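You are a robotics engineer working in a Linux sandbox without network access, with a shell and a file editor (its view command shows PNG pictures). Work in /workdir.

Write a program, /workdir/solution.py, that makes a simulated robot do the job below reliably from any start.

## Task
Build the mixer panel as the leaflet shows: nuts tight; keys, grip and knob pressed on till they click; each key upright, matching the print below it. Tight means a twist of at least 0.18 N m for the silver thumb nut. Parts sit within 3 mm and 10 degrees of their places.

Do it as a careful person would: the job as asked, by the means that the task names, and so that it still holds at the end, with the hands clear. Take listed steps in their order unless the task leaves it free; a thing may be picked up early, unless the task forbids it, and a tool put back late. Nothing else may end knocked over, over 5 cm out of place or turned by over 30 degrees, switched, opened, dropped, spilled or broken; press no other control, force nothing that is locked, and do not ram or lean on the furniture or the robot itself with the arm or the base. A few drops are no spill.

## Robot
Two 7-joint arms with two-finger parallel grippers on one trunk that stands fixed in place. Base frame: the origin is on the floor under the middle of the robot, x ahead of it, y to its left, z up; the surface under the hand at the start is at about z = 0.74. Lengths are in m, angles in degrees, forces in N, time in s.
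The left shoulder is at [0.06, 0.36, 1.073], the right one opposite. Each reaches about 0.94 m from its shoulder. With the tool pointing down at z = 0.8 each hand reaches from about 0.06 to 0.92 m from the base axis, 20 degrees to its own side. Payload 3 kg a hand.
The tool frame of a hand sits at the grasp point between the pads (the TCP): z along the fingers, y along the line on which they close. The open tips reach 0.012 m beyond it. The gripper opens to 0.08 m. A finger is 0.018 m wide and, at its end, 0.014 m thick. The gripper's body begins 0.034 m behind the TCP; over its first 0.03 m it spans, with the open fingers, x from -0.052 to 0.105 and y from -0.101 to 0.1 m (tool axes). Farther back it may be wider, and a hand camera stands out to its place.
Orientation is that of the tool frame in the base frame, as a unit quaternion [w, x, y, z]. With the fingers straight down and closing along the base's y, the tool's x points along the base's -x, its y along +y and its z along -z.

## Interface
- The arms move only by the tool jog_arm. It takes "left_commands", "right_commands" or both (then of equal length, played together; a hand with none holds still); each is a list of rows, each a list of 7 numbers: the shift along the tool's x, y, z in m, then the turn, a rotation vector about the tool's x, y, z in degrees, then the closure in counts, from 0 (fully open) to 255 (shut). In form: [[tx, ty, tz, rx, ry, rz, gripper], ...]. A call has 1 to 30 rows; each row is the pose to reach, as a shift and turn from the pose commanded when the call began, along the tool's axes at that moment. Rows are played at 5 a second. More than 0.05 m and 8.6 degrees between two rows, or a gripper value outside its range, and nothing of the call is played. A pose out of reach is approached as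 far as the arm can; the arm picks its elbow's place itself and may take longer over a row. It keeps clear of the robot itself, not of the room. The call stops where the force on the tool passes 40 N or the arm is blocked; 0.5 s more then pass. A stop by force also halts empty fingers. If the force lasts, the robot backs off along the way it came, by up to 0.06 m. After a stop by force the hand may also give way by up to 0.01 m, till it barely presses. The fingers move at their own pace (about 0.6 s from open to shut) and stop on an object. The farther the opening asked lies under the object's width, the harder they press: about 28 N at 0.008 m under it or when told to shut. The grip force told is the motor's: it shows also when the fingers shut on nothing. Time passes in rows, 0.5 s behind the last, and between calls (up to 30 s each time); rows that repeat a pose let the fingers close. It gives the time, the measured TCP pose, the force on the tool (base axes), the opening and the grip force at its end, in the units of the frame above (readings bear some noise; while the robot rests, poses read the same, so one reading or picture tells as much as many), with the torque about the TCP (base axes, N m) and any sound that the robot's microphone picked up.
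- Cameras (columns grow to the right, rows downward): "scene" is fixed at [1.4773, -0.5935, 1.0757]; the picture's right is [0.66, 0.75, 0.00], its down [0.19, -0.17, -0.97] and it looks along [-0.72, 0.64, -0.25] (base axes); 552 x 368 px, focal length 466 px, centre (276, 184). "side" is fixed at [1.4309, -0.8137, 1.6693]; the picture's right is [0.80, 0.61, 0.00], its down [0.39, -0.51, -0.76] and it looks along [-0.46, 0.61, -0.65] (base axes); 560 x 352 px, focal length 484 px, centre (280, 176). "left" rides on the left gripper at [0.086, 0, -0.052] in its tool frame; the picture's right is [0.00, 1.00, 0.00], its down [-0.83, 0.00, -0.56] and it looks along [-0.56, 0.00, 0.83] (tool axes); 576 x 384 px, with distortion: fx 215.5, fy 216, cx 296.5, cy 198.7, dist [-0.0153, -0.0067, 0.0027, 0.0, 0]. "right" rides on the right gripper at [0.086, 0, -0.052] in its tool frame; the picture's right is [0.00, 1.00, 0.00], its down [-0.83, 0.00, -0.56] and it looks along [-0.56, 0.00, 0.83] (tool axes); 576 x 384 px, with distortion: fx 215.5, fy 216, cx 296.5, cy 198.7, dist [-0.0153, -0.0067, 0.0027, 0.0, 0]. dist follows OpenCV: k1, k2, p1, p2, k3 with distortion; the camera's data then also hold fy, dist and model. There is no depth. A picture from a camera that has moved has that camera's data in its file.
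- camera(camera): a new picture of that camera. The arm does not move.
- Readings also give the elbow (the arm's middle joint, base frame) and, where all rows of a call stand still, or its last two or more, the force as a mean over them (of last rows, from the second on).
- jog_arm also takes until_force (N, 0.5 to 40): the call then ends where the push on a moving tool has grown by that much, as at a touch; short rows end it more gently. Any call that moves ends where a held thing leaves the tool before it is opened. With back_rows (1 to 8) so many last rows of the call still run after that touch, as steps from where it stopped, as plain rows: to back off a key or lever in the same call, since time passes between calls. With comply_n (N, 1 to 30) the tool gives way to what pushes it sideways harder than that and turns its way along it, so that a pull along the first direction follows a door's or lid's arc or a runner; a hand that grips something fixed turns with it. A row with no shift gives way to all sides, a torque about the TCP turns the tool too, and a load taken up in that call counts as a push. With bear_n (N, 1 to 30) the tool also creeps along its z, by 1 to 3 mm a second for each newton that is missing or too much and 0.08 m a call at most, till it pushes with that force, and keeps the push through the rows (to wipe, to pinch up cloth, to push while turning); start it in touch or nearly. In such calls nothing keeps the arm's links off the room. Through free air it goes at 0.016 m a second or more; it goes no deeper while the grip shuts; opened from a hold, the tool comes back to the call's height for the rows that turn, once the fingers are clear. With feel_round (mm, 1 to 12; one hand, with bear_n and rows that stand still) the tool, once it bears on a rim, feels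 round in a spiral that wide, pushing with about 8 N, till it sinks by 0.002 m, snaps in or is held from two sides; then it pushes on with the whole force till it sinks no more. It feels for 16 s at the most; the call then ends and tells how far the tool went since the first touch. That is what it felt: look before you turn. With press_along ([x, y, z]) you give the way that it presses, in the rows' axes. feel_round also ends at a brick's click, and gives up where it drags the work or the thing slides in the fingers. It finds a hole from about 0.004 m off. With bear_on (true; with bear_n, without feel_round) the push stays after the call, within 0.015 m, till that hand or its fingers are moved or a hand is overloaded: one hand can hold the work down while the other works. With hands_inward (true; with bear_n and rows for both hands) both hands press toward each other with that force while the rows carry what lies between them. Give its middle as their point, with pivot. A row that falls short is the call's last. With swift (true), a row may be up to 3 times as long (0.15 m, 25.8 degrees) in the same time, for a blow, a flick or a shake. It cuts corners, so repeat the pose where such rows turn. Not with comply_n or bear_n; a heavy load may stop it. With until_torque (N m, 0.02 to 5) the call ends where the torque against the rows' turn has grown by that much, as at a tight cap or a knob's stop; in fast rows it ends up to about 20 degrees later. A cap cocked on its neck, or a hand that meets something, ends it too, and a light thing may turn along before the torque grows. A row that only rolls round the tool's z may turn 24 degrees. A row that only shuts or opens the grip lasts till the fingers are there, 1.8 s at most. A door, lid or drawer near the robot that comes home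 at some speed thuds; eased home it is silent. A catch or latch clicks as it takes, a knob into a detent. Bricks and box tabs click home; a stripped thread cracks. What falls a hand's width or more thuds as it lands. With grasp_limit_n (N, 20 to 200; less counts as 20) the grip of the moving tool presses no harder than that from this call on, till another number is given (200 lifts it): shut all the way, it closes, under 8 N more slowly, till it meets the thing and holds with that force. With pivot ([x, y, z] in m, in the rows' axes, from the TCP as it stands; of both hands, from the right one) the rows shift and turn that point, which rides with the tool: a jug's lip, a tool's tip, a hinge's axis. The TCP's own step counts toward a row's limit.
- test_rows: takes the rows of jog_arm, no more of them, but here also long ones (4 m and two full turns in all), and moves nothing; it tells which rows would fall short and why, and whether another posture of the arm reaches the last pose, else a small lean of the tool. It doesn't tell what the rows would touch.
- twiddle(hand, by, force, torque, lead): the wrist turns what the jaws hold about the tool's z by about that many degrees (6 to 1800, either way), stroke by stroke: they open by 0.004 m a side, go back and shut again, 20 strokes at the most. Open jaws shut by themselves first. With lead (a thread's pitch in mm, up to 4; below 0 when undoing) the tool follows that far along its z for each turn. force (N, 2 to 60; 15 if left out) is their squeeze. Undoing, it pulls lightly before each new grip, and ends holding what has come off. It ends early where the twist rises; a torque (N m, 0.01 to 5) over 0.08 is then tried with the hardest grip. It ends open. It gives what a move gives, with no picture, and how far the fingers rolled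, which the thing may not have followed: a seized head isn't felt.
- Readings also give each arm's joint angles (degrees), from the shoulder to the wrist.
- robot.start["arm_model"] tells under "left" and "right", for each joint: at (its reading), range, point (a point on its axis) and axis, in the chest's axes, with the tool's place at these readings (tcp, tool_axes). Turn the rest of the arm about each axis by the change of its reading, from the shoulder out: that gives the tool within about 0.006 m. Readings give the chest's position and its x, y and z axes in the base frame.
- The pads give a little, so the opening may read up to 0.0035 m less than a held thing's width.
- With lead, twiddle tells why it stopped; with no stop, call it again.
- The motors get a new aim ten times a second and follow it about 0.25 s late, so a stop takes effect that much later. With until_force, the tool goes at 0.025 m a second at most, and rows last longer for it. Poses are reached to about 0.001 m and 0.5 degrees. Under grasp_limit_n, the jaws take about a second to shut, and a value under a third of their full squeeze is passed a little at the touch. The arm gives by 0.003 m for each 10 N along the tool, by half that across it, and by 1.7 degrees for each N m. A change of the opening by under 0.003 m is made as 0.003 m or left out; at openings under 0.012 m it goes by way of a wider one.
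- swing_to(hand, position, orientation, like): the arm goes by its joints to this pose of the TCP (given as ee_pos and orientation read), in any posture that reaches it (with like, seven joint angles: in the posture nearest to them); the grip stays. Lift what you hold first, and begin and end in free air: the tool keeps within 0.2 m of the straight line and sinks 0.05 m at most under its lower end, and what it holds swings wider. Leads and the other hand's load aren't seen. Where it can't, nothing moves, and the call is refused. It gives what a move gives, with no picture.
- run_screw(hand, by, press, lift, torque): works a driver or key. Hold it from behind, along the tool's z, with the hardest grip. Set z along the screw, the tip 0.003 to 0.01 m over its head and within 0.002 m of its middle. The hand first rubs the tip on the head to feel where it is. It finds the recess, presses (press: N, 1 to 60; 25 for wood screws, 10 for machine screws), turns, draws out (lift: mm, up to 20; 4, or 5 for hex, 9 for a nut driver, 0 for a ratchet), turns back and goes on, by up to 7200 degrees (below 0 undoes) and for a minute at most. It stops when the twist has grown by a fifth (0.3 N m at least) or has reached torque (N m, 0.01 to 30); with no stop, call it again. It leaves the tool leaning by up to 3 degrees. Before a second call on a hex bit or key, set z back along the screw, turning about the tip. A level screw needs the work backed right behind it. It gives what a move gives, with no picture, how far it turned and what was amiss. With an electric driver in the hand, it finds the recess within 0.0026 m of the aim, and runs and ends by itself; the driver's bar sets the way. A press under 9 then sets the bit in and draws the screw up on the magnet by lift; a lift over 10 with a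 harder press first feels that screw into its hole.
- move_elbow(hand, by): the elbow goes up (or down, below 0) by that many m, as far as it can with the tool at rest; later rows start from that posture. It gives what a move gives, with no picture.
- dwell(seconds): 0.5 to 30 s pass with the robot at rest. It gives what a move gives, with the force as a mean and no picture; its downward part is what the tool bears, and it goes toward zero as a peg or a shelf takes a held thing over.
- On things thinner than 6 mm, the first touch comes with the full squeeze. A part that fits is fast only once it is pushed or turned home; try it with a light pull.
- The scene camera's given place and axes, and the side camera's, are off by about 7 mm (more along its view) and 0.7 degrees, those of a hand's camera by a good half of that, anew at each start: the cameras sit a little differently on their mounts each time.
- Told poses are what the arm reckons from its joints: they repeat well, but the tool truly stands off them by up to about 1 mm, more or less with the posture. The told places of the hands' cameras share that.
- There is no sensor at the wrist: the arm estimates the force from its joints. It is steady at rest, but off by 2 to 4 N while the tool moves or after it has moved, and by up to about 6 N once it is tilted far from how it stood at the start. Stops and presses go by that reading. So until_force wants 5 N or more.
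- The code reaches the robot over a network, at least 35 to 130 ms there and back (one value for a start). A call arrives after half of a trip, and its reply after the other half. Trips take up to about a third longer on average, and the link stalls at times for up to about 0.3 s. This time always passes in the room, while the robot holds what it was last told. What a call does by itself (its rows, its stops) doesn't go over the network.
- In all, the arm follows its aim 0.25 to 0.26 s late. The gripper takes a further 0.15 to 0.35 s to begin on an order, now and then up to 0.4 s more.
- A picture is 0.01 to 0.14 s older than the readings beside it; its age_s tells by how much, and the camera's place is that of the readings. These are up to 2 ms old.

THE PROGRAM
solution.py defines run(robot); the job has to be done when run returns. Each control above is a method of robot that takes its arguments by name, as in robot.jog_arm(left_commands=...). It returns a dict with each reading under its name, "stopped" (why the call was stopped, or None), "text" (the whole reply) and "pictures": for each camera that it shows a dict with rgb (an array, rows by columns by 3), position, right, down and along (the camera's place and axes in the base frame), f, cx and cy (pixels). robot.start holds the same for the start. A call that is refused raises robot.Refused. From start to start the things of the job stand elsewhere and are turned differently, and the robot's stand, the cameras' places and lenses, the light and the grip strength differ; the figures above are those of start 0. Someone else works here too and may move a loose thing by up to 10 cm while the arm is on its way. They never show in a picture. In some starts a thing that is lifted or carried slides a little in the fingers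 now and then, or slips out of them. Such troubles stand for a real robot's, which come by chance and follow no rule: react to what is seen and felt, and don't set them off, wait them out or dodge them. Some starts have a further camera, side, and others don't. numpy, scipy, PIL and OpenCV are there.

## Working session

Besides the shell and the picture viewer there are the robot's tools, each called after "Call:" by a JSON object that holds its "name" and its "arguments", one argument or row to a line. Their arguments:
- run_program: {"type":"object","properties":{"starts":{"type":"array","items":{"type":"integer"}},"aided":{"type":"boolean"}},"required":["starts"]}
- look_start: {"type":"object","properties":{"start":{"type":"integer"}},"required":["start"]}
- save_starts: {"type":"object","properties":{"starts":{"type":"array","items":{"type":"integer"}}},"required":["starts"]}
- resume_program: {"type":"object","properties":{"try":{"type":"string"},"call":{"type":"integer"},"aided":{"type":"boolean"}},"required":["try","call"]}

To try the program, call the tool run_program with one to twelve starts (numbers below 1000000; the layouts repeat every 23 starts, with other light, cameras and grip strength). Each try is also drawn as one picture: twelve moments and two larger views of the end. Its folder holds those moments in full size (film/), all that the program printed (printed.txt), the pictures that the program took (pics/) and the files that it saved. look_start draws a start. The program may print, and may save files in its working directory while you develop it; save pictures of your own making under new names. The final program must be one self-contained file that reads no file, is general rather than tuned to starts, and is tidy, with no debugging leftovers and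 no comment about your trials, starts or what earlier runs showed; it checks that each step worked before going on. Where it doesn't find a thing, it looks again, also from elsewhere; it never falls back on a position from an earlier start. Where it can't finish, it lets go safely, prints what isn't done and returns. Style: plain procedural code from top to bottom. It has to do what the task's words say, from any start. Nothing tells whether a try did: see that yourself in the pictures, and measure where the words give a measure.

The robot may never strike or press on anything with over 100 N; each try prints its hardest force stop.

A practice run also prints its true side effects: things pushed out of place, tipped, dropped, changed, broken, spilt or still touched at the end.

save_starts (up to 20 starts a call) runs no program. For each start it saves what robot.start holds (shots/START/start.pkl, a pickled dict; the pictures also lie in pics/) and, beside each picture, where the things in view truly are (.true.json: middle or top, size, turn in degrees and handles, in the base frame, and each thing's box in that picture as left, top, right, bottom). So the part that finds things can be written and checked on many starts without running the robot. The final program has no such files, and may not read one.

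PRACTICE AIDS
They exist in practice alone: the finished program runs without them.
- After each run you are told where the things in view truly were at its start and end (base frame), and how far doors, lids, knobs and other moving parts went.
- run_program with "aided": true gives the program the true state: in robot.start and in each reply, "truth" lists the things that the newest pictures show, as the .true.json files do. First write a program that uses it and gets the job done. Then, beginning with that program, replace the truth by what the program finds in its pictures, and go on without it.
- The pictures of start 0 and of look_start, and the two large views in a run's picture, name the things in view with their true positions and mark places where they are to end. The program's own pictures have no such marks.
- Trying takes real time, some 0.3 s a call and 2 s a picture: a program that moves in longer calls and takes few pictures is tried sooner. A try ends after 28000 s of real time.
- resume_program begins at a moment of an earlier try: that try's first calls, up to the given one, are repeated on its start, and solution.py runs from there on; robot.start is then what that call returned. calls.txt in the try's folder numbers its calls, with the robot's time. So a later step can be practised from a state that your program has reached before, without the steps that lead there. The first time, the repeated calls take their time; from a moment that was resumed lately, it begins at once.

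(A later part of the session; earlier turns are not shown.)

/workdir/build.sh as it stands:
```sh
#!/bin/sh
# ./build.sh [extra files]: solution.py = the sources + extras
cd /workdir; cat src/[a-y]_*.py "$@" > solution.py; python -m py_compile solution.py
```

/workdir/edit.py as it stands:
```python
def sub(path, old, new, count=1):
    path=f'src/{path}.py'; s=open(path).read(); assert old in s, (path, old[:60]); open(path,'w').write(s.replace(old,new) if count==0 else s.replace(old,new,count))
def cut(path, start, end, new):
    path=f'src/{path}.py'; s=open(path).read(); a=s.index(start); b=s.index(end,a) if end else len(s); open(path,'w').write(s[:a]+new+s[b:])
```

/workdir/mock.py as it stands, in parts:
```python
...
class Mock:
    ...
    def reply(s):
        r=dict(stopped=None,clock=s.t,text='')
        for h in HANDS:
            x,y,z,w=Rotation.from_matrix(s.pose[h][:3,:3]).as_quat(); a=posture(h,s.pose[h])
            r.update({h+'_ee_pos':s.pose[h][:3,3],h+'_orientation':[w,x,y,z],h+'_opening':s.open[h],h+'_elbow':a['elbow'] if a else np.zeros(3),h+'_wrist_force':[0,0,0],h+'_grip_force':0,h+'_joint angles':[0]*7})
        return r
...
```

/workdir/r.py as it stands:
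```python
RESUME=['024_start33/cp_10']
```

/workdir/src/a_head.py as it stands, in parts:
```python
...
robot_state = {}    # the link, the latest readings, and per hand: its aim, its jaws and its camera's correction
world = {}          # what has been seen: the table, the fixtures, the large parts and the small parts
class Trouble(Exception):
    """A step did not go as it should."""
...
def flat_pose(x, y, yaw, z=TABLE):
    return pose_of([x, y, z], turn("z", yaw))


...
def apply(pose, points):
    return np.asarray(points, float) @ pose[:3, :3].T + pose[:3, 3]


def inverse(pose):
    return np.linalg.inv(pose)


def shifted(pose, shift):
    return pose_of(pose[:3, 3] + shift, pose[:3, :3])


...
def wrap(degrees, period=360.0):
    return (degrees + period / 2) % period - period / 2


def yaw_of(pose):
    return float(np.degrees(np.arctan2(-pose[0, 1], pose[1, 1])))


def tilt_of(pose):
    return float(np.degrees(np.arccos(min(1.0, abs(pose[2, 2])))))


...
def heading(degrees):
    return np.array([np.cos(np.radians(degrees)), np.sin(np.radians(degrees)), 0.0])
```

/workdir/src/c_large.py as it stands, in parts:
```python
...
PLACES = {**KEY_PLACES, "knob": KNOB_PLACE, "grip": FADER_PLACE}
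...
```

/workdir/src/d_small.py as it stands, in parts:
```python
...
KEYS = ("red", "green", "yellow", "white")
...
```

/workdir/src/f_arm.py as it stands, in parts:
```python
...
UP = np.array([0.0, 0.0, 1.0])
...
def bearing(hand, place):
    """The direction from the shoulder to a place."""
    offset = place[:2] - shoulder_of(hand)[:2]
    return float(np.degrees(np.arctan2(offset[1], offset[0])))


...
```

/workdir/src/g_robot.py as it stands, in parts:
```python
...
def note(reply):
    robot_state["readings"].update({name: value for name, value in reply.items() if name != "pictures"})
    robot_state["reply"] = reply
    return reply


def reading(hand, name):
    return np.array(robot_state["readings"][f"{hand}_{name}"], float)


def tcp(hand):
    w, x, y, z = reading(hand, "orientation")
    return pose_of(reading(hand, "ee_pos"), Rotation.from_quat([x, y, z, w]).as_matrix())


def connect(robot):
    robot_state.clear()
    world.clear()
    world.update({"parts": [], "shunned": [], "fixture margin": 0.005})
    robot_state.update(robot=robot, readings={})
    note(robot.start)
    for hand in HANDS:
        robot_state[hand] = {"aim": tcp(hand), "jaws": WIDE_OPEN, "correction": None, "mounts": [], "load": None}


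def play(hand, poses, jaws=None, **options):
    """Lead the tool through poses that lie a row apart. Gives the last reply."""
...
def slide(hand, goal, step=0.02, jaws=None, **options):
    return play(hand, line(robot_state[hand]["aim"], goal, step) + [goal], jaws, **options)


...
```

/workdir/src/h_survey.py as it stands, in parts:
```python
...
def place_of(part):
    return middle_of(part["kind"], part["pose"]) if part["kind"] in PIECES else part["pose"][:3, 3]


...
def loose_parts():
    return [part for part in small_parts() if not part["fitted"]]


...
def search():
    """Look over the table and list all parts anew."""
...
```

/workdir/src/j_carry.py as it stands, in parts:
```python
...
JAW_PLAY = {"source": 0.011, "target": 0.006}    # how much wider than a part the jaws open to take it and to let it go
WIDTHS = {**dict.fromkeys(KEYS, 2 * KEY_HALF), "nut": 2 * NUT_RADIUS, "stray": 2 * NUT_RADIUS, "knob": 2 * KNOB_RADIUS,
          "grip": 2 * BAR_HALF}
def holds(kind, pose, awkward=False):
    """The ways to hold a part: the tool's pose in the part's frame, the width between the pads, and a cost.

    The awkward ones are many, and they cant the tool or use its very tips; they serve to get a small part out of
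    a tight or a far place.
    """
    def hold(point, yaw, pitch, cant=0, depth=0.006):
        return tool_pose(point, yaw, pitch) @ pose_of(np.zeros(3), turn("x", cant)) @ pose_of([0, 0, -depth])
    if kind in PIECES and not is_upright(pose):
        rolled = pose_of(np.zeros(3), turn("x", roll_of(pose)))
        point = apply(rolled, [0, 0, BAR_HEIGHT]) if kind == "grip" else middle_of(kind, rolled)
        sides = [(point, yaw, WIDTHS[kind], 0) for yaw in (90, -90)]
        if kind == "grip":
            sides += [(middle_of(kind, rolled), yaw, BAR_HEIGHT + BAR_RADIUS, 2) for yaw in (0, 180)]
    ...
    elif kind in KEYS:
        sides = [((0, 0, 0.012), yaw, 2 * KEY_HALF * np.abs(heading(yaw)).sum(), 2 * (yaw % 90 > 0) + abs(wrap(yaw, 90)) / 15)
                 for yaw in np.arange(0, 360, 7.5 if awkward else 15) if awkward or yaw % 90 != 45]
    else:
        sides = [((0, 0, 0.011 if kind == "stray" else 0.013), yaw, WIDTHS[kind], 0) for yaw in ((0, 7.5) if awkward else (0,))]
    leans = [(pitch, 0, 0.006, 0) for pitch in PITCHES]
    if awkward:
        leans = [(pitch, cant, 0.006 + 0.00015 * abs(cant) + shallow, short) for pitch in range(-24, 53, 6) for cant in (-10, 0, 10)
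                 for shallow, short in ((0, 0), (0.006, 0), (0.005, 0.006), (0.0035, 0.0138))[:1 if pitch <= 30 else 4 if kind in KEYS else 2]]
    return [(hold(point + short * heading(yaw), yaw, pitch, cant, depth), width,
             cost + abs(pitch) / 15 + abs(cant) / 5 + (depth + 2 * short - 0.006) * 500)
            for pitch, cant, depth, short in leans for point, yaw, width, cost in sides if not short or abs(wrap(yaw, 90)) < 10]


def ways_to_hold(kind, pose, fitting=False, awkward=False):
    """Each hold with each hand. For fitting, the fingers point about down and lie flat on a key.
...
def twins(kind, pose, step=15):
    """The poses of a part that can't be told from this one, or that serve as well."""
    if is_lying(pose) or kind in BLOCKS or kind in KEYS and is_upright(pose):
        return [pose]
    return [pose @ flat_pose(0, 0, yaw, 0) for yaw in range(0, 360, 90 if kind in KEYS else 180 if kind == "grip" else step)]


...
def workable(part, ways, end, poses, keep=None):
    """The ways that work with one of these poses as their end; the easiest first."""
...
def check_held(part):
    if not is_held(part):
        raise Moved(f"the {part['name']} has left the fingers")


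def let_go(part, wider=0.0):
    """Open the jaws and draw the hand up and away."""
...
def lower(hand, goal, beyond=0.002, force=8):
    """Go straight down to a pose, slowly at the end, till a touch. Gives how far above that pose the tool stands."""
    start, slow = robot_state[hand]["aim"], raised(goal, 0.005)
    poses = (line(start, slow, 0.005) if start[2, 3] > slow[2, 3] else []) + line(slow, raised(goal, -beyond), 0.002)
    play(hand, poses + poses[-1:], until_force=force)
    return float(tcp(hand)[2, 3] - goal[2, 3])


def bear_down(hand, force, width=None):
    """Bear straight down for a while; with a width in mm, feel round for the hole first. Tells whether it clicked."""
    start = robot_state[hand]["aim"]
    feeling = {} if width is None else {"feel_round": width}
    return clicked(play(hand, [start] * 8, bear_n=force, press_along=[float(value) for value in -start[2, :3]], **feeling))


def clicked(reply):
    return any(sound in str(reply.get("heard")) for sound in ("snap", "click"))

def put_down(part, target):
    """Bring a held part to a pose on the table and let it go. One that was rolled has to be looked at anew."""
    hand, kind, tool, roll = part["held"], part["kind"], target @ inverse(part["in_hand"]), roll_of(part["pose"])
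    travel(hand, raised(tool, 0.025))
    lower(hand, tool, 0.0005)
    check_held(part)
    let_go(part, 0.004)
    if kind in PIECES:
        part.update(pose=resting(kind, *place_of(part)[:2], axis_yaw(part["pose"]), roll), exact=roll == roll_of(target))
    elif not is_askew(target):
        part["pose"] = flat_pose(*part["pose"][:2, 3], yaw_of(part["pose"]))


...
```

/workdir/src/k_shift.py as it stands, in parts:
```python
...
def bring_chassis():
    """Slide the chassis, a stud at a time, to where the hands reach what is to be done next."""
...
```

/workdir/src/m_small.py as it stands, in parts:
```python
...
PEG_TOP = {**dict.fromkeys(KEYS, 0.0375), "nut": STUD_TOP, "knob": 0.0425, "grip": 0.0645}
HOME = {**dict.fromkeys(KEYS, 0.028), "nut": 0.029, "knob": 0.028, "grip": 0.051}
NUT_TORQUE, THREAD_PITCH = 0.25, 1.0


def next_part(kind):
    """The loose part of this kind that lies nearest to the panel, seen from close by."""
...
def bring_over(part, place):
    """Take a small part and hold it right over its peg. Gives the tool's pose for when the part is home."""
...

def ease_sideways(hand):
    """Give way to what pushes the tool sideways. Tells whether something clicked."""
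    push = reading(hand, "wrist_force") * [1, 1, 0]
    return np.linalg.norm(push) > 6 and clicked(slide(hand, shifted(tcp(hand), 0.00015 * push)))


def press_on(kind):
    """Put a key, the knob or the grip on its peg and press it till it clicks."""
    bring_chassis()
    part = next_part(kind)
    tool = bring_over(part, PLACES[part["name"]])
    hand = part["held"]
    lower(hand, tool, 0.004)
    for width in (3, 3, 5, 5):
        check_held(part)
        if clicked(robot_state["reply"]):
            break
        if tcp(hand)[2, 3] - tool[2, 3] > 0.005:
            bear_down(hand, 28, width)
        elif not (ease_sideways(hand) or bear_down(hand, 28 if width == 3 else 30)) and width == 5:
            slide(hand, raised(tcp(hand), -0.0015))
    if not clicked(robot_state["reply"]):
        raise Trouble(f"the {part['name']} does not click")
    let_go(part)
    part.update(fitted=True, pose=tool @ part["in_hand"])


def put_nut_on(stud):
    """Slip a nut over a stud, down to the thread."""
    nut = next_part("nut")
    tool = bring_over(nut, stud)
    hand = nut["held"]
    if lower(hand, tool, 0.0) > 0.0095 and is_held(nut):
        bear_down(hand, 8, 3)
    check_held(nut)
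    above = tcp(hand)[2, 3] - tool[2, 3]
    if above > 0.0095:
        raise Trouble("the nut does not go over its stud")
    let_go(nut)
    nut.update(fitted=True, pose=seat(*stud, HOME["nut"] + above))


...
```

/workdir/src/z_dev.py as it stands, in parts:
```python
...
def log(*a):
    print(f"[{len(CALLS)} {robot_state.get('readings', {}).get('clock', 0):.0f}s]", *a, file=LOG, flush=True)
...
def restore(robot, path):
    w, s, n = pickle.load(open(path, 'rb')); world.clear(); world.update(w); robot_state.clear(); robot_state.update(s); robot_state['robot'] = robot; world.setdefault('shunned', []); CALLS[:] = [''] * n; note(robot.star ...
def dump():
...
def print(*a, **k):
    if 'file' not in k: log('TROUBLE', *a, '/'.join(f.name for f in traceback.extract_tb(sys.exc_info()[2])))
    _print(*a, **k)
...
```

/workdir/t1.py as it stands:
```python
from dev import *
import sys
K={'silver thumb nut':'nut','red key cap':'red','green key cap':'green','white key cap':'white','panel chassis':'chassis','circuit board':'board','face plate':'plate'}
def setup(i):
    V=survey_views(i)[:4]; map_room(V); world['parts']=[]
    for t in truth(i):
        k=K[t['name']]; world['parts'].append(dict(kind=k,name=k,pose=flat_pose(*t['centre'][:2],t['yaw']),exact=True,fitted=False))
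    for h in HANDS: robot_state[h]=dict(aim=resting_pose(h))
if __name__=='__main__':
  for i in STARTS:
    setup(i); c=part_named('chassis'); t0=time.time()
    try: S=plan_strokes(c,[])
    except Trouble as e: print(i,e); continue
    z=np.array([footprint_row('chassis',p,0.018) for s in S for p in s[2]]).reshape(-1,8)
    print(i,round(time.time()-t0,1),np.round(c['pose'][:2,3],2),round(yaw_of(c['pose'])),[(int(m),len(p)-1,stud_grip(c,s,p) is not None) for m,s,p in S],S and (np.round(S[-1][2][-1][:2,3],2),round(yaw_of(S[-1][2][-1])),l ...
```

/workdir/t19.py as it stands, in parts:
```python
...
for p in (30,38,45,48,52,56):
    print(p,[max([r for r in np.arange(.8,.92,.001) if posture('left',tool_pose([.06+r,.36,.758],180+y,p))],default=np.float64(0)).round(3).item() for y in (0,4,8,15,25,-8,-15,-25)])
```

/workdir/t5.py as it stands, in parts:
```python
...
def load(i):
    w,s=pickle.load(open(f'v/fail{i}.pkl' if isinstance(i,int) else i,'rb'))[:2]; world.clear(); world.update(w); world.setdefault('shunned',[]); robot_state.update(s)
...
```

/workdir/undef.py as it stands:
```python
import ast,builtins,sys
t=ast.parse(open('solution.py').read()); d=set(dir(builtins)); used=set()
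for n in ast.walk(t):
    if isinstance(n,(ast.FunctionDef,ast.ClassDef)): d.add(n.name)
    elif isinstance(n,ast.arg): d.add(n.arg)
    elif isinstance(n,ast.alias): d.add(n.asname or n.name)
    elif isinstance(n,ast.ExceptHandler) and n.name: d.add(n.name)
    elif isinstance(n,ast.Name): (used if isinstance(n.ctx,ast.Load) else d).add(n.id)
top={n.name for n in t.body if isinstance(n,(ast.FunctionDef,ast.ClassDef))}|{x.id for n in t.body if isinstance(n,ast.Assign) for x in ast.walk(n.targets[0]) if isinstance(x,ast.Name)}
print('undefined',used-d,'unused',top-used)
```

View /workdir/v/a.png

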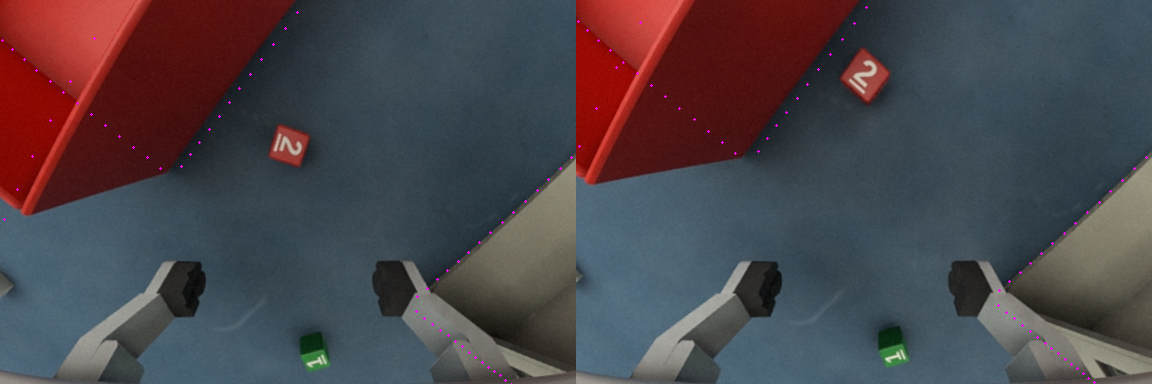

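```bash
cd /workdir; cat > t44.py <<'E'
from t5 import *
import sys
load(sys.argv[1]); p=min(loose_parts(),key=lambda p:np.linalg.norm(place_of(p)[:2]-eval(sys.argv[2])))
if len(sys.argv)>3: p['pose']=flat_pose(*eval(sys.argv[2]),float(sys.argv[3])); p['exact']=True
print(p['name'],place_of(p).round(3),yaw_of(p['pose']))
for m in (0.005,0.002,-0.001,-0.004):
  world['fixture margin']=m
  for awk in (False,True):
    W=workable(p,ways_to_hold(p['kind'],p['pose'],awkward=awk),'source',twins(p['kind'],p['pose']),7)
    print(m,awk,[(w['hand'][0],round(w['cost'],1),'t%d'%tilt_of(w['source']@w['hold']),'y%d'%yaw_of(w['source']@w['hold']),'sk%d'%wrap(yaw_of(w['hold']),90),round(w['aside']*1e3),round(apply(inverse(w['hold']),[0,0,.012])[2]*1e3)) for w in W[:7]])
E
python3 t44.py runs/027_start61/cp_9.pkl "(0.4925,-0.3903)" 21.2; grep -h ">> take" runs/02[0-7]*/log.txt | sed 's/np.float64//' | awk -F"[(),]+" '$4>24 && $5>6' | cut -c1-110 | head -40; grep -h "not between" runs/02[0-7]*/log.txt | cut -c1-150
```

```text
None [ 0.492 -0.39   0.748] 21.200000000000003
0.005 False []
0.005 True [('r', np.float64(15.3), 't42', 'y51', 'sk30', 0, 14)]
0.002 False []
0.002 True [('r', np.float64(10.9), 't48', 'y43', 'sk22', 0, 12), ('r', np.float64(14.1), 't48', 'y43', 'sk22', 0, 14), ('r', np.float64(14.2), 't42', 'y51', 'sk30', 0, 14), ('r', np.float64(16.2), 't48', 'y51', 'sk30', 0, 14), ('r', np.float64(26.0), 't48', 'y36', 'sk14', 0, 21)]
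-0.001 False []
-0.001 True [('r', np.float64(8.6), 't48', 'y43', 'sk22', 0, 6), ('r', np.float64(10.5), 't48', 'y43', 'sk22', 0, 12), ('r', np.float64(11.0), 't42', 'y43', 'sk22', 0, 12), ('r', np.float64(13.8), 't42', 'y44', 'sk23', 0, 14), ('r', np.float64(14.1), 't48', 'y43', 'sk22', 0, 14), ('r', np.float64(14.2), 't42', 'y51', 'sk30', 0, 14), ('r', np.float64(14.7), 't48', 'y51', 'sk30', 0, 14)]
-0.004 False []
-0.004 True [('r', np.float64(8.0), 't42', 'y43', 'sk22', 0, 6), ('r', np.float64(8.6), 't48', 'y43', 'sk22', 0, 6), ('r', np.float64(10.1), 't42', 'y43', 'sk22', 0, 12), ('r', np.float64(10.5), 't48', 'y43', 'sk22', 0, 12), ('r', np.float64(10.5), 't48', 'y36', 'sk15', 0, 12), ('r', np.float64(13.6), 't42', 'y44', 'sk23', 0, 14), ('r', np.float64(13.7), 't37', 'y52', 'sk31', 0, 14)]
[77 164s] TROUBLE the green 2 is not between the fingers attempt/place_chassis/bring_chassis/set_aside/carry_to_table/g/take
[60 133s] TROUBLE the board is not between the fingers attempt/fit_flat/g/take
[99 194s] TROUBLE the nut is not between the fingers attempt/place_chassis/bring_chassis/clear_out/set_aside/carry_to_table/g/take
[510 1603s] TROUBLE the grip is not between the fingers attempt/press_on/bring_over/plan_small/stand_up/set_aside/carry_to_table/g/take
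[433 1510s] TROUBLE the red 2 is not between the fingers attempt/press_on/bring_over/plan_small/set_aside/carry_to_table/g/take
[505 1610s] TROUBLE the fallen part is not between the fingers attempt/clear_panel/set_aside/carry_to_table/g/take
```

```bash
cd /workdir; for s in 59 63; do echo == $s; grep -E "TROUBLE|>> (take|put_down|examine|search|stray)|DONE" runs/027_start$s/log.txt | sed 's/np.float64//' | awk '/TROUBLE/{f=1} f' | head -$((s==59?26:60)) | cut -c1-135; done; grep -B3 -A3 "STOP.*40 N\|STOP.*passed\|force on the tool passed" runs/027_start46/log.txt runs/027_start50/log.txt | cut -c1-250 | head -30
```

```text
== 59
[19 39s] TROUBLE the right hand finds no clear way attempt/survey/calibrate/look_from/travel
[55 122s] >> search green green green green grip knob nut nut nut nut nut red red red red yellow 42.8s
[55 122s] DONE survey ()
[65 155s] >> examine ('nut', 0, '[485.4, 189.3, 740.0] y-6.1 t0.0') 20.5s
[72 166s] >> take ('nut', 'left', 11, (2.4), [0.3, -0.2, -0.1, -0.9, -1.0, -1.7]) 9.4s
[76 176s] >> put_down ('nut', '[575.4, 280.4, 740.0] y-15.3 t0.0') 10.7s
[78 178s] >> examine ('knob', 0, '[487.0, 109.1, 740.0] y-1.4 t0.0') 3.3s
[88 201s] >> take ('knob', 'right', 12, (4.6), [0.3, -0.4, 0.3, -0.8, -3.7, -2.2]) 18.0s
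[92 209s] >> put_down ('knob', '[650.1, -79.3, 740.0] y30.0 t0.0') 8.9s
[94 211s] >> examine ('grip', 90, '[487.1, 70.0, 748.0] y21.8 t90.0') 16.8s
[104 241s] >> take ('grip', 'left', 11, (4.6), [-0.1, -0.5, -0.5, -2.3, 3.8, 3.3]) 21.8s
[109 253s] >> put_down ('grip', '[717.5, -48.4, 748.0] y149.6 t90.0') 13.8s
[125 284s] >> examine ('nut', 0, '[554.9, 102.6, 740.0] y1.6 t0.0') 14.7s
[133 296s] >> take ('nut', 'left', 0, (0.8), [-0.7, -0.7, -0.4, -2.4, 1.5, 0.2]) 11.0s
[137 303s] >> put_down ('nut', '[529.9, 235.4, 740.0] y-14.9 t0.0') 7.5s
[177 378s] DONE place_chassis ()
[189 406s] >> take ('board', 'right', 0, (1.9), [-0.0, 0.1, 0.0, -0.7, -1.9, -2.4]) 13.3s
[199 420s] DONE fit_flat ('board',)
[212 451s] >> take ('plate', 'left', 0, (1.4), [-0.6, 0.5, 0.7, -2.3, 1.7, 7.6]) 14.8s
[222 471s] DONE fit_flat ('plate',)
[232 484s] >> take ('nut', 'left', 0, (1.0), [0.0, 0.5, -0.3, 0.3, -2.0, -2.1]) 7.1s
[248 668s] DONE screw_on ((-0.128, -0.058),)
[256 679s] >> take ('nut', 'left', 0, (0.9), [0.2, 0.0, -0.3, -2.3, 1.7, 0.6]) 8.9s
[269 852s] DONE screw_on ((-0.128, 0.058),)
[275 864s] >> examine ('nut', 0, '[557.0, 29.0, 740.0] y3.6 t0.0') 15.4s
[283 878s] >> take ('nut', 'left', 0, (0.8), [0.3, 0.1, 0.0, 0.5, -1.9, 0.4]) 8.7s
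== 63
[326 1252s] TROUBLE the right hand was stopped on its way: stopped in row 15 (right hand): the held thing left the tool; the commanded 
[329 1260s] >> stray_on_panel False 6.0s
[338 1275s] >> search green green green green grip knob red red white yellow 15.5s
[342 1286s] >> examine ('red', 90, '[667.0, -261.3, 749.0] y115.6 t90.0') 8.8s
[349 1297s] >> take ('red', 'right', 0, (1.0), [-0.0, 0.1, -0.1, 1.1, 4.8, 4.3]) 9.5s
[353 1303s] >> put_down ('red', '[687.7, -247.3, 749.0] y104.9 t90.0') 6.9s
[362 1320s] >> take ('red', 'right', 22, (5.1), [-0.3, -0.6, -0.1, 2.5, 1.6, 1.3]) 12.7s
[367 1333s] >> put_down ('red', '[699.2, -251.5, 749.0] y-149.7 t90.0') 21.7s
[369 1335s] >> examine ('red 3', 0, '[694.0, -243.1, 740.0] y-60.9 t0.0') 3.3s
[378 1348s] >> take ('red 3', 'right', 0, (1.8), [0.5, 0.4, -0.5, -0.4, -7.2, 6.8]) 10.8s
[386 1363s] DONE press_on ('red',)
[388 1367s] >> examine ('red 2', 0, '[430.1, -263.0, 740.0] y-123.2 t0.0') 4.3s
[388 1367s] TROUBLE no hand can bring the red 2 to its place attempt/press_on/bring_over/plan_small
[389 1374s] TROUBLE no hand can bring the red 2 to its place attempt/press_on/bring_over/plan_small
[398 1393s] >> search green green green green grip knob red white yellow 16.7s
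[398 1393s] TROUBLE no hand can bring the red 2 to its place attempt/press_on/bring_over/plan_small
[409 1421s] >> take ('red 2', 'right', 34, (8.3), [-0.5, 0.1, -0.1, 1.5, -3.0, 1.8]) 20.9s
[410 1422s] TROUBLE the right hand was stopped on its way: stopped in row 3 (right hand): the held thing left the tool; the commanded p
[413 1427s] >> stray_on_panel False 2.7s
[422 1440s] >> search green green green green grip knob red white yellow 15.1s
[425 1449s] >> examine ('red', 180, '[458.5, -288.5, 756.0] y-141.6 t0.0') 6.8s
[431 1466s] >> take ('red', 'right', 13, (4.5), [0.1, 0.1, -0.3, 2.6, -1.6, 0.4]) 14.3s
[436 1479s] >> put_down ('red', '[574.7, -289.7, 756.0] y164.9 t0.0') 17.8s
[438 1481s] >> examine ('red', 180, '[574.6, -288.9, 756.0] y169.4 t0.0') 3.1s
[445 1497s] >> take ('red', 'right', 22, (5.4), [-0.2, -0.4, 0.1, 1.0, -0.2, -3.9]) 13.4s
[449 1508s] >> put_down ('red', '[575.1, -260.5, 756.0] y135.1 t0.0') 15.6s
[453 1513s] >> examine ('red', 90, '[580.6, -255.4, 749.0] y-44.7 t90.0') 6.3s
[459 1526s] >> take ('red', 'right', 0, (0.9), [0.0, -0.4, -0.1, -0.0, 2.5, 0.0]) 11.2s
[463 1533s] >> put_down ('red', '[688.2, -227.6, 749.0] y-74.8 t90.0') 8.9s
[469 1541s] >> take ('red', 'right', 22, (3.3), [0.2, -0.1, 0.1, 2.4, -1.9, -1.4]) 8.3s
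[473 1550s] >> put_down ('red', '[685.6, -235.5, 749.0] y-134.8 t90.0') 10.8s
[475 1552s] >> examine ('red 2', 0, '[680.0, -230.2, 740.0] y-134.7 t0.0') 3.8s
[483 1565s] >> take ('red 2', 'right', 0, (0.9), [1.1, -0.3, 0.0, -7.8, -3.2, 0.8]) 12.0s
[488 1573s] >> put_down ('red 2', '[680.5, -229.6, 740.0] y-165.0 t0.0') 7.9s
[496 1589s] >> take ('red 2', 'right', 0, (3.0), [0.2, -0.4, 0.3, -0.9, 8.2, -0.6]) 10.2s
[497 1590s] TROUBLE the right hand was stopped on its way: stopped in row 6 (right hand): the held thing left the tool; the commanded p
[499 1596s] >> stray_on_panel [641.2, 50.8, 769.4] y0.0 t0.0 3.1s
[505 1610s] TROUBLE the fallen part is not between the fingers attempt/clear_panel/set_aside/carry_to_table/g/take
[509 1621s] >> stray_on_panel [704.0, 33.2, 769.4] y0.0 t0.0 5.1s
[516 1638s] >> take ('fallen part', 'left', 11, (3.1), [-0.2, -0.3, -0.5, 2.4, 5.3, 17.0]) 13.1s
[517 1640s] TROUBLE the left hand was stopped on its way: stopped in row 4 (left hand): the held thing left the tool; the commanded pos
[520 1648s] >> stray_on_panel False 4.8s
[529 1660s] >> search green green green green grip knob red white yellow 14.0s
[532 1670s] >> examine ('red', 180, '[712.5, -193.0, 756.0] y168.2 t0.0') 9.1s
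[542 1688s] >> take ('red', 'right', 22, (5.3), [0.9, 0.4, -0.2, 1.6, 4.7, 6.8]) 14.3s
[546 1698s] >> put_down ('red', '[724.5, -200.0, 756.0] y30.7 t0.0') 11.0s
[551 1704s] >> examine ('red', 90, '[731.7, -211.6, 749.0] y-150.0 t90.0') 6.7s
[559 1719s] >> take ('red', 'right', 0, (1.3), [-0.3, -0.3, -0.2, 2.0, -1.5, 3.5]) 12.7s
[563 1728s] >> put_down ('red', '[717.2, -202.4, 749.0] y104.8 t90.0') 9.0s
[570 1742s] >> take ('red', 'right', 22, (5.8), [0.2, -0.2, 0.1, 4.6, -0.1, 0.0]) 12.0s
[575 1758s] >> put_down ('red', '[728.6, -207.0, 749.0] y-150.1 t90.0') 18.9s
[578 1761s] >> examine ('red 2', 0, '[724.3, -200.1, 740.0] y-150.0 t0.0') 4.0s
[586 1774s] >> take ('red 2', 'right', 0, (2.6), [-0.2, -0.5, -0.4, -1.5, -5.8, 1.0]) 11.1s
[595 1789s] DONE press_on ('red',)
[598 1793s] >> examine ('green 4', 0, '[525.7, -180.3, 740.0] y-12.7 t0.0') 7.2s
[608 1815s] >> take ('green 4', 'left', 11, (4.3), [-0.1, -0.2, -0.1, 1.7, -3.5, 0.5]) 18.7s
[617 1831s] DONE press_on ('green',)
[621 1840s] >> examine ('green 1', 0, '[640.8, -288.2, 740.0] y-88.4 t0.0') 9.3s
[633 1867s] >> take ('green 1', 'right', 0, (2.9), [-0.6, -0.0, 0.2, 4.3, 1.4, -0.7]) 20.6s
[642 1884s] DONE press_on ('green',)
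runs/027_start46/log.txt-[701 2032s] jog_arm left 9 press_on/g/lower {'until_force': 8} [700.3, 301.2, 790.9] F [-1.9, 0.9, 0.2] o 0.0172 44.1 STOP stopped in row 6 (left hand): the force on the tool changed by as much as was asked; the commanded pos
runs/027_start46/log.txt-       left joints allow a turn about the tool's z of: [250.0, -140.0] | stopped in row 6 (left hand): the force on the tool changed by as much as was asked; the commanded pose now lies on the row's line, as far along as the 
runs/027_start46/log.txt-[701 2034s] >> lower 4.8 3.8s
runs/027_start46/log.txt:[702 2034s] jog_arm left 8 attempt/press_on/bear_down {'bear_n': 28, 'press_along': [-0.002183879453051087, 0.0059322397951589, 0.9999800194011614]} [699.6, 301.4, 784.8] F [-3.3, 2.0, 0.0] o 0.0172 43.6 STOP stopped in row 3
runs/027_start46/log.txt:       left joints allow a turn about the tool's z of: [250.0, -140.0] | heard: snap | stops so far: 1, the hardest at 58 N | stopped in row 3 (left hand): the force on the tool passed its limit at 58 N (the readings are from
runs/027_start46/log.txt-[703 2035s] jog_arm left 3 press_on/let_go/set_jaws  [699.6, 301.4, 784.8] F [-1.5, 1.8, 0.1] o 0.0242 0.1  {'stops so far': '1, the hardest at 58 N'}
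runs/027_start46/log.txt-[704 2036s] jog_arm left 4 press_on/let_go/slide  [700.0, 301.7, 820.0] F [-1.7, 1.7, -0.9] o 0.0242 0.1  {'stops so far': '1, the hardest at 58 N'}
runs/027_start46/log.txt-[704 2038s] DONE press_on ('white',)
--
runs/027_start50/log.txt-[597 1814s] jog_arm right 9 press_on/g/lower {'until_force': 8} [467.9, -209.1, 826.7] F [0.0, -1.8, -0.7] o 0.0441 44.6 STOP stopped in row 4 (right hand): the force on the tool changed by as much as was asked; the commanded
runs/027_start50/log.txt-       right joints allow a turn about the tool's z of: [190.0, -190.0] | stopped in row 4 (right hand): the force on the tool changed by as much as was asked; the commanded pose now lies on the row's line, as far along as th
runs/027_start50/log.txt-[597 1815s] >> lower 12.1 2.3s
runs/027_start50/log.txt:[598 1815s] jog_arm right 8 attempt/press_on/bear_down {'bear_n': 28, 'press_along': [-0.0012175105607545769, 0.004302270487264121, 0.9999900040183848], 'feel_round': 3} [467.9, -212.2, 817.0] F [0.5, -1.0, 2.3] o 0.0441 45.0
runs/027_start50/log.txt:       right joints allow a turn about the tool's z of: [230.0, -190.0] | the right tool went since the first touch: [-0.0003, -0.0031, -0.0099] | heard: snap | stops so far: 1, the hardest at 40 N | stopped in row 8 (right h
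runs/027_start50/log.txt-[599 1820s] jog_arm right 3 press_on/let_go/set_jaws  [467.9, -212.2, 817.0] F [1.1, -0.7, 0.6] o 0.0499 0.1  {'stops so far': '1, the hardest at 40 N'}
runs/027_start50/log.txt-[600 1821s] jog_arm right 4 press_on/let_go/slide  [467.5, -212.4, 851.9] F [-0.5, -1.1, -1.3] o 0.0499 0.0  {'stops so far': '1, the hardest at 40 N'}
runs/027_start50/log.txt-[600 1823s] DONE press_on ('grip',)
```

```bash
cd /workdir; cat > t45.py <<'E'
import re,glob,sys,collections
import numpy as np
R=collections.defaultdict(list)
for f in sorted(glob.glob('runs/024_*/log.txt')+glob.glob('runs/027_*/log.txt')):
    for l in open(f):
        m=re.search(r">> take \('([^']+)', '(\w+)', (\d+)",l)
        if m: name=m[1]
        m=re.search(r'>> measure_panel \[([-\d.]+), ([-\d.]+), [-\d.]+\] y([-\d.]+)',l)
        if m: P=np.array([float(m[1]),float(m[2])]); a=np.radians(float(m[3])); Rm=np.array([[np.cos(a),-np.sin(a)],[np.sin(a),np.cos(a)]])
        m=re.search(r'\[([-\d.]+), ([-\d.]+), ([-\d.]+)\] F',l)
        if m and 'press_on/g/lower' in l: first=np.array([float(m[1]),float(m[2])])
        if m and 'press_on/let_go/set_jaws' in l:
            last=np.array([float(m[1]),float(m[2])]); R[name.split()[0]].append((f[16-2:16],*((last-first)@Rm).round(1),*((last-P)@Rm).round(1)))
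for k in ('grip','knob'): print(k,[tuple(map(str,r)) for r in R[k]].__repr__().replace("'",""))
for k in ('red','green','yellow','white'): A=np.array([r[1:3] for r in R[k]]); print(k,A.mean(0).round(2),A.std(0).round(2),np.abs(A).max(0))
E
python3 t45.py;  grep -E "TROUBLE|>> (take|put_down|examine|search|stray)|DONE" runs/027_start59/log.txt | sed 's/np.float64//' | grep -B3 -A14 -m1 "no hand can" | cut -c1-135
```

```text
grip [(24, -0.3, 0.2, 47.5, -14.3), (25, -1.8, 0.6, 46.2, -11.8), (26, 0.2, -0.2, 48.2, -14.3), (28, 0.4, 1.3, 48.9, -12.8), (32, -0.1, -0.1, 48.5, -12.3), (37, 0.6, -0.9, 47.2, -13.9), (39, -0.4, 0.3, 48.0, -14.0), (42, 0.4, -1.6, 48.5, -14.5), (43, 0.1, 0.1, 48.3, -12.5), (46, 0.0, 0.0, 49.0, -14.4), (50, -0.3, 3.1, 48.4, -13.0), (52, 0.1, -1.1, 48.2, -15.5), (53, 0.1, -2.5, 47.9, -16.6), (54, 0.3, 0.4, 48.1, -13.8), (57, -0.0, -1.1, 48.0, -13.9), (59, -0.3, 0.2, 46.8, -14.2), (63, -2.0, -2.6, 46.0, -15.9), (64, 1.3, 0.5, 49.4, -11.9)]
knob [(24, -0.4, -0.7, 71.8, 49.2), (25, -2.2, 0.1, 69.7, 48.5), (26, -0.6, 0.5, 71.8, 50.7), (28, 0.1, 0.6, 73.1, 51.2), (32, -0.2, 0.7, 71.0, 50.9), (37, -1.3, -2.7, 72.5, 48.2), (39, -1.2, -2.0, 70.9, 48.1), (42, -0.6, -0.8, 71.5, 49.5), (43, -0.1, 1.3, 72.9, 52.1), (46, -0.2, 0.3, 72.3, 49.9), (50, 0.5, 1.6, 72.0, 51.1), (52, -1.0, -0.1, 71.5, 48.8), (53, -0.1, -0.3, 72.4, 49.4), (54, 0.9, -0.2, 73.8, 50.0), (57, -0.7, -0.7, 70.9, 49.6), (58, 0.0, -0.4, 71.8, 48.9), (59, 0.3, -0.3, 72.0, 50.0), (63, -0.4, -2.1, 72.0, 48.6), (64, 0.1, 0.4, 71.3, 50.0)]
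red [-0.15  0.2 ] [0.64 0.86] [2.7 2.6]
green [-0.06  0.13] [0.76 0.81] [3.5 4.2]
yellow [-0.41  0.25] [0.68 0.75] [2.6 2.2]
white [-0.4  -0.13] [0.6  1.08] [1.4 2.5]
[477 1554s] >> take ('green 4', 'left', 0, (1.7), [0.4, -0.1, -0.2, -2.8, -0.0, -2.7]) 12.6s
[485 1568s] DONE press_on ('green',)
[488 1575s] >> examine ('green 1', 0, '[358.5, -157.1, 740.0] y-139.2 t0.0') 7.8s
[488 1575s] TROUBLE no hand can bring the green 1 to its place attempt/press_on/bring_over/plan_small
[489 1584s] TROUBLE no hand can bring the green 1 to its place attempt/press_on/bring_over/plan_small
[498 1603s] >> search green green grip knob nut yellow 18.6s
[501 1613s] >> examine ('green 2', 0, '[687.5, -85.7, 740.0] y113.0 t0.0') 9.1s
[513 1639s] >> take ('green 2', 'right', 0, (1.0), [-0.4, -0.3, -0.3, 2.8, 3.5, 2.7]) 20.8s
[517 1646s] >> put_down ('green 2', '[589.8, -109.9, 740.0] y119.7 t0.0') 6.7s
[525 1663s] >> take ('green 2', 'left', 0, (1.5), [0.3, 0.1, 0.4, -1.4, -5.5, -0.0]) 13.5s
[535 1680s] DONE press_on ('green',)
[535 1680s] TROUBLE no hand can bring the green 1 to its place attempt/press_on/bring_over/plan_small
[536 1688s] TROUBLE no hand can bring the green 1 to its place attempt/press_on/bring_over/plan_small
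[545 1707s] >> search green grip knob nut yellow 19.3s
[558 1752s] >> take ('green 1', 'left', 24, (7.3), [-0.1, 0.1, -0.4, 1.2, -5.4, -2.4]) 34.5s
[563 1764s] >> put_down ('green 1', '[560.6, -139.8, 740.0] y14.8 t0.0') 14.9s
[565 1766s] >> examine ('green 1', 0, '[561.4, -140.7, 740.0] y14.5 t0.0') 3.4s
[573 1780s] >> take ('green 1', 'left', 0, (2.2), [0.2, 0.1, 0.1, -2.7, -5.7, -0.3]) 11.5s
```

```bash
cd /workdir; cat > e1.py <<'E'
from edit import *
sub('g_robot','''    robot_state["reply"] = reply
''','''    robot_state["clicks"] += any(sound in str(reply.get("heard")) for sound in ("snap", "click"))
''')
sub('g_robot','robot_state.update(robot=robot, readings={})','robot_state.update(robot=robot, readings={}, clicks=0)')
cut('j_carry','def bear_down','def put_down','''def bear_down(hand, force, width=None):
    """Bear straight down for a while; with a width in mm, feel round for the hole first."""
    start = robot_state[hand]["aim"]
    feeling = {} if width is None else {"feel_round": width}
    play(hand, [start] * 8, bear_n=force, press_along=[float(value) for value in -start[2, :3]], **feeling)


''')
cut('m_small','def ease_sideways','def put_nut_on','''def press_on(kind):
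    """Put a key, the knob or the grip on its peg and press it till it clicks.

    One that doesn't may rest on the rim of its window: it is eased, shifted a little and pressed again.
    """
    bring_chassis()
    part = next_part(kind)
    tool = bring_over(part, PLACES[part["name"]])
    hand, clicks = part["held"], robot_state["clicks"]
    lower(hand, tool, 0.004)
    for force, width, way in ((28, 3, 180), (28, 3, 90), (30, 5, -75), (30, 5, -20), (30, 5, 110), (30, 5, 180)):
        if robot_state["clicks"] == clicks:
            check_held(part)
            bear_down(hand, force, width if tcp(hand)[2, 3] - tool[2, 3] > 0.003 else None)
        if robot_state["clicks"] == clicks:
            relief = ARM_GIVE * max(0.0, reading(hand, "wrist_force")[2]) * UP
            slide(hand, shifted(tcp(hand), relief + 0.0018 * heading(bearing(hand, tool[:3, 3]) + way)), 0.003)
            robot_state[hand]["aim"] = tcp(hand)
    if robot_state["clicks"] == clicks:
        raise Trouble(f"the {part['name']} does not click")
    let_go(part)
    part.update(fitted=True, pose=tool @ part["in_hand"])


''')
sub('m_small','"nut": 0.029, "knob": 0.028, "grip": 0.051}','"nut": 0.029, "knob": 0.0295, "grip": 0.054}')
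sub('m_small','''NUT_TORQUE, THREAD_PITCH = 0.25, 1.0
''','''NUT_TORQUE, THREAD_PITCH = 0.25, 1.0
ARM_GIVE = 0.0003   # for each newton along the tool
''')
sub('j_carry','''for shallow, short in ((0, 0), (0.006, 0), (0.005, 0.006), (0.0035, 0.0138))[:1 if pitch <= 30 else 4 if kind in KEYS else 2]]
    return [(hold(point + short * heading(yaw), yaw, pitch, cant, depth), width,
             cost + abs(pitch) / 15 + abs(cant) / 5 + (depth + 2 * short - 0.006) * 500)
            for pitch, cant, depth, short in leans for point, yaw, width, cost in sides if not short or abs(wrap(yaw, 90)) < 10]''',
'''for shallow, short in TIP_HOLDS[:1 if pitch <= 30 else 5 if kind in KEYS else 3]]
    return [(hold(point + short * heading(yaw), yaw, pitch, cant, depth), width,
             cost + abs(pitch) / 15 + abs(cant) / 5 + (depth + 2 * short - 0.006) * 500)
            for pitch, cant, depth, short in leans for point, yaw, width, cost in sides
            if depth + short < 0.0095 or abs(wrap(yaw, 90)) < 10 or kind not in KEYS]''')
sub('j_carry','''WIDTHS = {''','''TIP_HOLDS = ((0, 0), (0.003, 0), (0.006, 0), (0.005, 0.006), (0.0035, 0.0138))   # how much shallower, how far short of the middle
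WIDTHS = {''')
sub('j_carry','''    a tight or a far place.
''','''    a tight or a far place. A key that is taken by its corners needs a deep hold, or it squirts out.
''')
sub('z_dev',"world.setdefault('shunned', []);","world.setdefault('shunned', []); robot_state.setdefault('clicks', 0);")
E
python3 e1.py; grep -n 'robot_state\["reply"\]\|clicked' src/*.py; grep -n "reply\|clicked\|heard" mock.py; ./build.sh; python3 undef.py; python3 t44.py runs/027_start61/cp_9.pkl "(0.4925,-0.3903)" 21.2 | sed 's/np.float64//g'; python3 t44.py runs/027_start56/cp_10.pkl "(0.889,0.057)" | sed 's/np.float64//g' | cut -c1-250
```

```text
10:    def reply(s):
24:        return dict(s.reply(),heard='snap' if 'bear_n' in k else None)
27:    robot_state.update(robot=m,readings=m.reply())
undefined set() unused {'run'}
None [ 0.492 -0.39   0.748] 21.200000000000003
0.005 False []
0.005 True []
0.002 False []
0.002 True [('r', (10.5), 't48', 'y43', 'sk22', 0, 9), ('r', (26.0), 't48', 'y36', 'sk14', 0, 21)]
-0.001 False []
-0.001 True [('r', (8.6), 't48', 'y43', 'sk22', 0, 6), ('r', (9.2), 't48', 'y43', 'sk22', 0, 9), ('r', (22.8), 't48', 'y28', 'sk7', 0, 20), ('r', (26.0), 't48', 'y36', 'sk14', 0, 21)]
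-0.004 False []
-0.004 True [('r', (8.0), 't42', 'y43', 'sk22', 0, 6), ('r', (8.6), 't48', 'y43', 'sk22', 0, 6), ('r', (8.8), 't42', 'y43', 'sk22', 0, 9), ('r', (9.2), 't48', 'y43', 'sk22', 0, 9), ('r', (18.2), 't48', 'y36', 'sk14', 0, 17), ('r', (22.0), 't48', 'y28', 'sk7', 0, 20), ('r', (23.2), 't48', 'y28', 'sk7', 0, 21)]
None [0.883 0.056 0.748] -0.0
0.005 False []
0.005 True []
0.002 False []
0.002 True [('l', (23.5), 't36', 'y172', 'sk-7', 0, 18), ('l', (25.8), 't37', 'y-178', 'sk1', 0, 19)]
-0.001 False []
-0.001 True [('l', (22.5), 't36', 'y172', 'sk-7', 0, 18), ('l', (25.8), 't37', 'y-178', 'sk1', 0, 19)]
-0.004 False []
-0.004 True [('l', (22.5), 't36', 'y172', 'sk-7', 0, 18), ('l', (25.8), 't37', 'y-178', 'sk1', 0, 19)]
```

```bash
cd /workdir; sed -i 's/robot_state.update(robot=m,readings=m.reply())/robot_state.update(robot=m,readings=m.reply(),clicks=0)/' mock.py; grep DONE runs/027_start56/log.txt | sed -n 12p; echo "RESUME=['027_start61/cp_9','027_start56/cp_12']" > r.py; ./build.sh src/z_dev.py r.py; cp -r src bak/src_0815
```

```text
[383 1343s] DONE press_on ('red',)
```

Call:
{"name": "resume_program", "arguments": {
  "try": "027_start61",
  "call": 422
}}

```text
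start 61: the program ran to its end; ended at 2062 s after 306 calls; force stops 0; side effects: none; picture: runs/028_start61/film.png
truly, at the start (base frame, m): panel chassis middle [0.843, -0.09, 0.76], turned 165.0 degrees; circuit board middle [0.9, -0.354, 0.763], turned 15.0 degrees; face plate middle [0.817, 0.241, 0.752], turned -7.0 degrees; silver thumb nut middle [0.693, 0.082, 0.748], turned 159.0 degrees; silver thumb nut middle [0.562, 0.109, 0.748], turned 85.0 degrees; silver thumb nut middle [0.589, 0.042, 0.748], turned -12.0 degrees; silver thumb nut middle [0.523, 0.235, 0.748], turned 144.0 degrees; red key cap middle [0.658, -0.345, 0.748], turned -148.0 degrees; red key cap middle [0.491, -0.391, 0.748], turned 21.0 degrees; red key cap middle [0.564, -0.119, 0.748], turned -85.0 degrees; red key cap middle [0.664, -0.449, 0.748], turned -47.0 degrees; green key cap middle [0.596, -0.28, 0.748], turned -120.0 degrees; green key cap middle [0.74, 0.09, 0.748], turned 69.0 degrees; green key cap middle [0.715, -0.231, 0.748], turned -2.0 degrees; green key cap middle [0.674, -0.261, 0.748], turned -145.0 degrees; white key cap middle [0.638, -0.095, 0.748], turned 58.0 degrees
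truly, at the end (base frame, m): panel chassis middle [0.704, -0.047, 0.76], turned 96.0 degrees; circuit board middle [0.704, -0.047, 0.781], turned 96.0 degrees; face plate middle [0.705, -0.046, 0.778], turned 96.0 degrees; silver thumb nut middle [0.632, 0.074, 0.777], turned 140.0 degrees; silver thumb nut middle [0.661, -0.18, 0.777], turned -62.0 degrees; silver thumb nut middle [0.776, -0.167, 0.777], turned 165.0 degrees; silver thumb nut middle [0.747, 0.087, 0.777], turned -58.0 degrees; red key cap middle [0.711, -0.137, 0.775], turned 97.0 degrees; red key cap middle [0.707, -0.105, 0.775], turned 96.0 degrees; red key cap middle [0.703, -0.073, 0.775], turned 96.0 degrees; red key cap middle [0.7, -0.042, 0.775], turned 97.0 degrees; green key cap middle [0.75, -0.133, 0.775], turned 96.0 degrees; green key cap middle [0.747, -0.101, 0.775], turned 97.0 degrees; green key cap middle [0.743, -0.069, 0.775], turned 97.0 degrees; green key cap middle [0.74, -0.037, 0.775], turned 96.0 degrees; white key cap middle [0.69, 0.042, 0.775], turned 96.0 degrees
the red 2 is not between the fingers
no hand can bring the red 2 to its place
no hand can bring the red 2 to its place
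steps 20 calls 728
```

```bash
cd /workdir; grep -v '^     ' runs/028_start61/log.txt | grep -v "overview\|look_from/travel\|camera \|plan_strokes" | head -42 | cut -c1-170; grep -c LEANT runs/028_start61/log.txt
```

```text
[422 1486s] RESUMED 027_start61/cp_9 0.00039999999999995595
[425 1491s] >> measure_small ('red 2', '[493.0, -390.5, 740.0] y20.9 t0.0') 0.2s
[425 1491s] >> examine ('red 2', 0, '[493.0, -390.5, 740.0] y20.9 t0.0') 5.6s
[427 1499s] >> measure_panel [706.9, -45.3, 740.0] y96.4 t0.0 0.0s
[429 1503s] >> measure_small ('red 2', '[492.2, -390.6, 740.0] y20.9 t0.0') 0.2s
[430 1503s] jog_arm right 5 g/take/travel  [510.1, -379.0, 789.6] F [3.7, -3.1, 1.5] o 0.0313 0.1  
[431 1505s] jog_arm right 8 g/take/slide {'until_force': 14} [510.2, -378.5, 759.4] F [3.6, -1.1, 2.4] o 0.0313 0.1  
[432 1507s] jog_arm right 3 g/take/set_jaws  [510.2, -378.5, 759.4] F [3.7, -1.3, 2.5] o 0.0046 0.0  
[433 1508s] jog_arm right 3 g/take/set_jaws  [510.2, -378.5, 759.4] F [3.7, -1.3, 2.5] o 0.0306 0.1  
[433 1510s] TROUBLE the red 2 is not between the fingers attempt/press_on/bring_over/plan_small/set_aside/carry_to_table/g/take
[434 1510s] jog_arm right 6 attempt/free_hand/slide  [510.7, -378.7, 799.7] F [2.9, -1.0, 0.0] o 0.0306 0.1  
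[443 1525s] >> search green green green green grip knob red red red white yellow 16.1s
[446 1534s] >> measure_small ('red 2', '[494.4, -394.5, 740.0] y11.8 t0.0') 0.2s
[446 1534s] >> examine ('red 2', 0, '[494.4, -394.5, 740.0] y11.8 t0.0') 8.0s
[446 1534s] TROUBLE no hand can bring the red 2 to its place attempt/press_on/bring_over/plan_small
[455 1551s] >> search green green green green grip knob red red red white yellow 18.6s
[455 1551s] TROUBLE no hand can bring the red 2 to its place attempt/press_on/bring_over/plan_small
[459 1567s] >> measure_small ('red 2', '[493.7, -394.8, 740.0] y11.6 t0.0') 0.2s
[460 1567s] jog_arm right 5 g/take/travel  [499.2, -390.8, 788.1] F [1.0, 0.1, 1.1] o 0.0352 0.0  
[461 1569s] jog_arm right 8 g/take/slide {'until_force': 14} [498.8, -390.6, 758.1] F [2.9, -1.7, 2.3] o 0.0352 0.1  
[462 1571s] jog_arm right 3 g/take/set_jaws  [498.8, -390.6, 758.2] F [2.9, -1.7, 2.4] o 0.0232 38.6  
[463 1573s] jog_arm right 5 g/take/slide  [498.2, -390.8, 788.3] F [1.3, -1.0, 0.1] o 0.0232 38.1  
[463 1574s] >> take ('red 2', 'right', 48, np.float64(11.1), [-0.0, 0.2, -0.2, 0.3, 0.5, 2.6]) 17.9s
[464 1574s] jog_arm right 12 g/put_down/travel  [641.3, -353.5, 783.5] F [1.6, -0.2, 2.8] o 0.0232 37.8  
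[465 1577s] jog_arm right 9 put_down/g/lower {'until_force': 8} [640.7, -353.2, 758.4] F [2.7, -1.1, 4.4] o 0.0232 37.9  
[465 1580s] >> lower 0.2 2.4s
[466 1580s] jog_arm right 3 put_down/let_go/set_jaws  [640.9, -353.1, 757.3] F [3.5, -0.1, 2.7] o 0.0343 0.0  
[467 1581s] jog_arm right 4 put_down/let_go/slide  [640.9, -353.0, 793.0] F [2.1, 0.5, 0.4] o 0.0343 0.0  
[467 1583s] >> put_down ('red 2', '[635.1, -349.7, 740.0] y-60.0 t0.0') 7.7s
[469 1584s] >> measure_small ('red 2', '[635.3, -348.6, 740.0] y-59.7 t0.0') 0.2s
[469 1584s] >> examine ('red 2', 0, '[635.3, -348.6, 740.0] y-59.7 t0.0') 3.4s
[471 1587s] >> measure_small ('red 2', '[636.2, -349.3, 740.0] y-59.6 t0.0') 0.2s
[472 1587s] jog_arm right 4 g/take/travel  [636.0, -349.2, 788.0] F [2.2, 1.1, 1.5] o 0.0377 0.1  
[473 1590s] jog_arm right 8 g/take/slide {'until_force': 14} [636.2, -349.4, 758.0] F [2.9, -0.4, 1.3] o 0.0377 0.0  
[474 1592s] jog_arm right 3 g/take/set_jaws  [636.1, -349.4, 758.0] F [2.9, -0.4, 1.4] o 0.0175 38.3  
[475 1593s] jog_arm right 5 g/take/slide  [636.1, -349.1, 787.7] F [2.5, 0.3, 0.8] o 0.0175 37.9  
[475 1595s] >> take ('red 2', 'right', 0, np.float64(1.8), [-0.0, 0.3, 0.0, 4.5, 0.3, 0.5]) 10.2s
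[476 1595s] jog_arm right 24 press_on/bring_over/travel  [709.0, -103.1, 801.3] F [1.2, 1.1, 1.5] o 0.0175 38.1  
[477 1600s] >> measure_panel [706.6, -44.9, 740.0] y96.3 t0.0 0.0s
[478 1600s] jog_arm right 2 press_on/bring_over/slide  [709.1, -103.2, 801.6] F [1.3, 1.1, 1.5] o 0.0175 37.9  
[479 1601s] jog_arm right 9 press_on/g/lower {'until_force': 8} [708.6, -103.1, 786.6] F [0.4, -0.7, 2.9] o 0.0175 37.9 STOP stopped in row 8 (right hand): the force on t
[479 1604s] >> lower 0.6 3.7s
0
```

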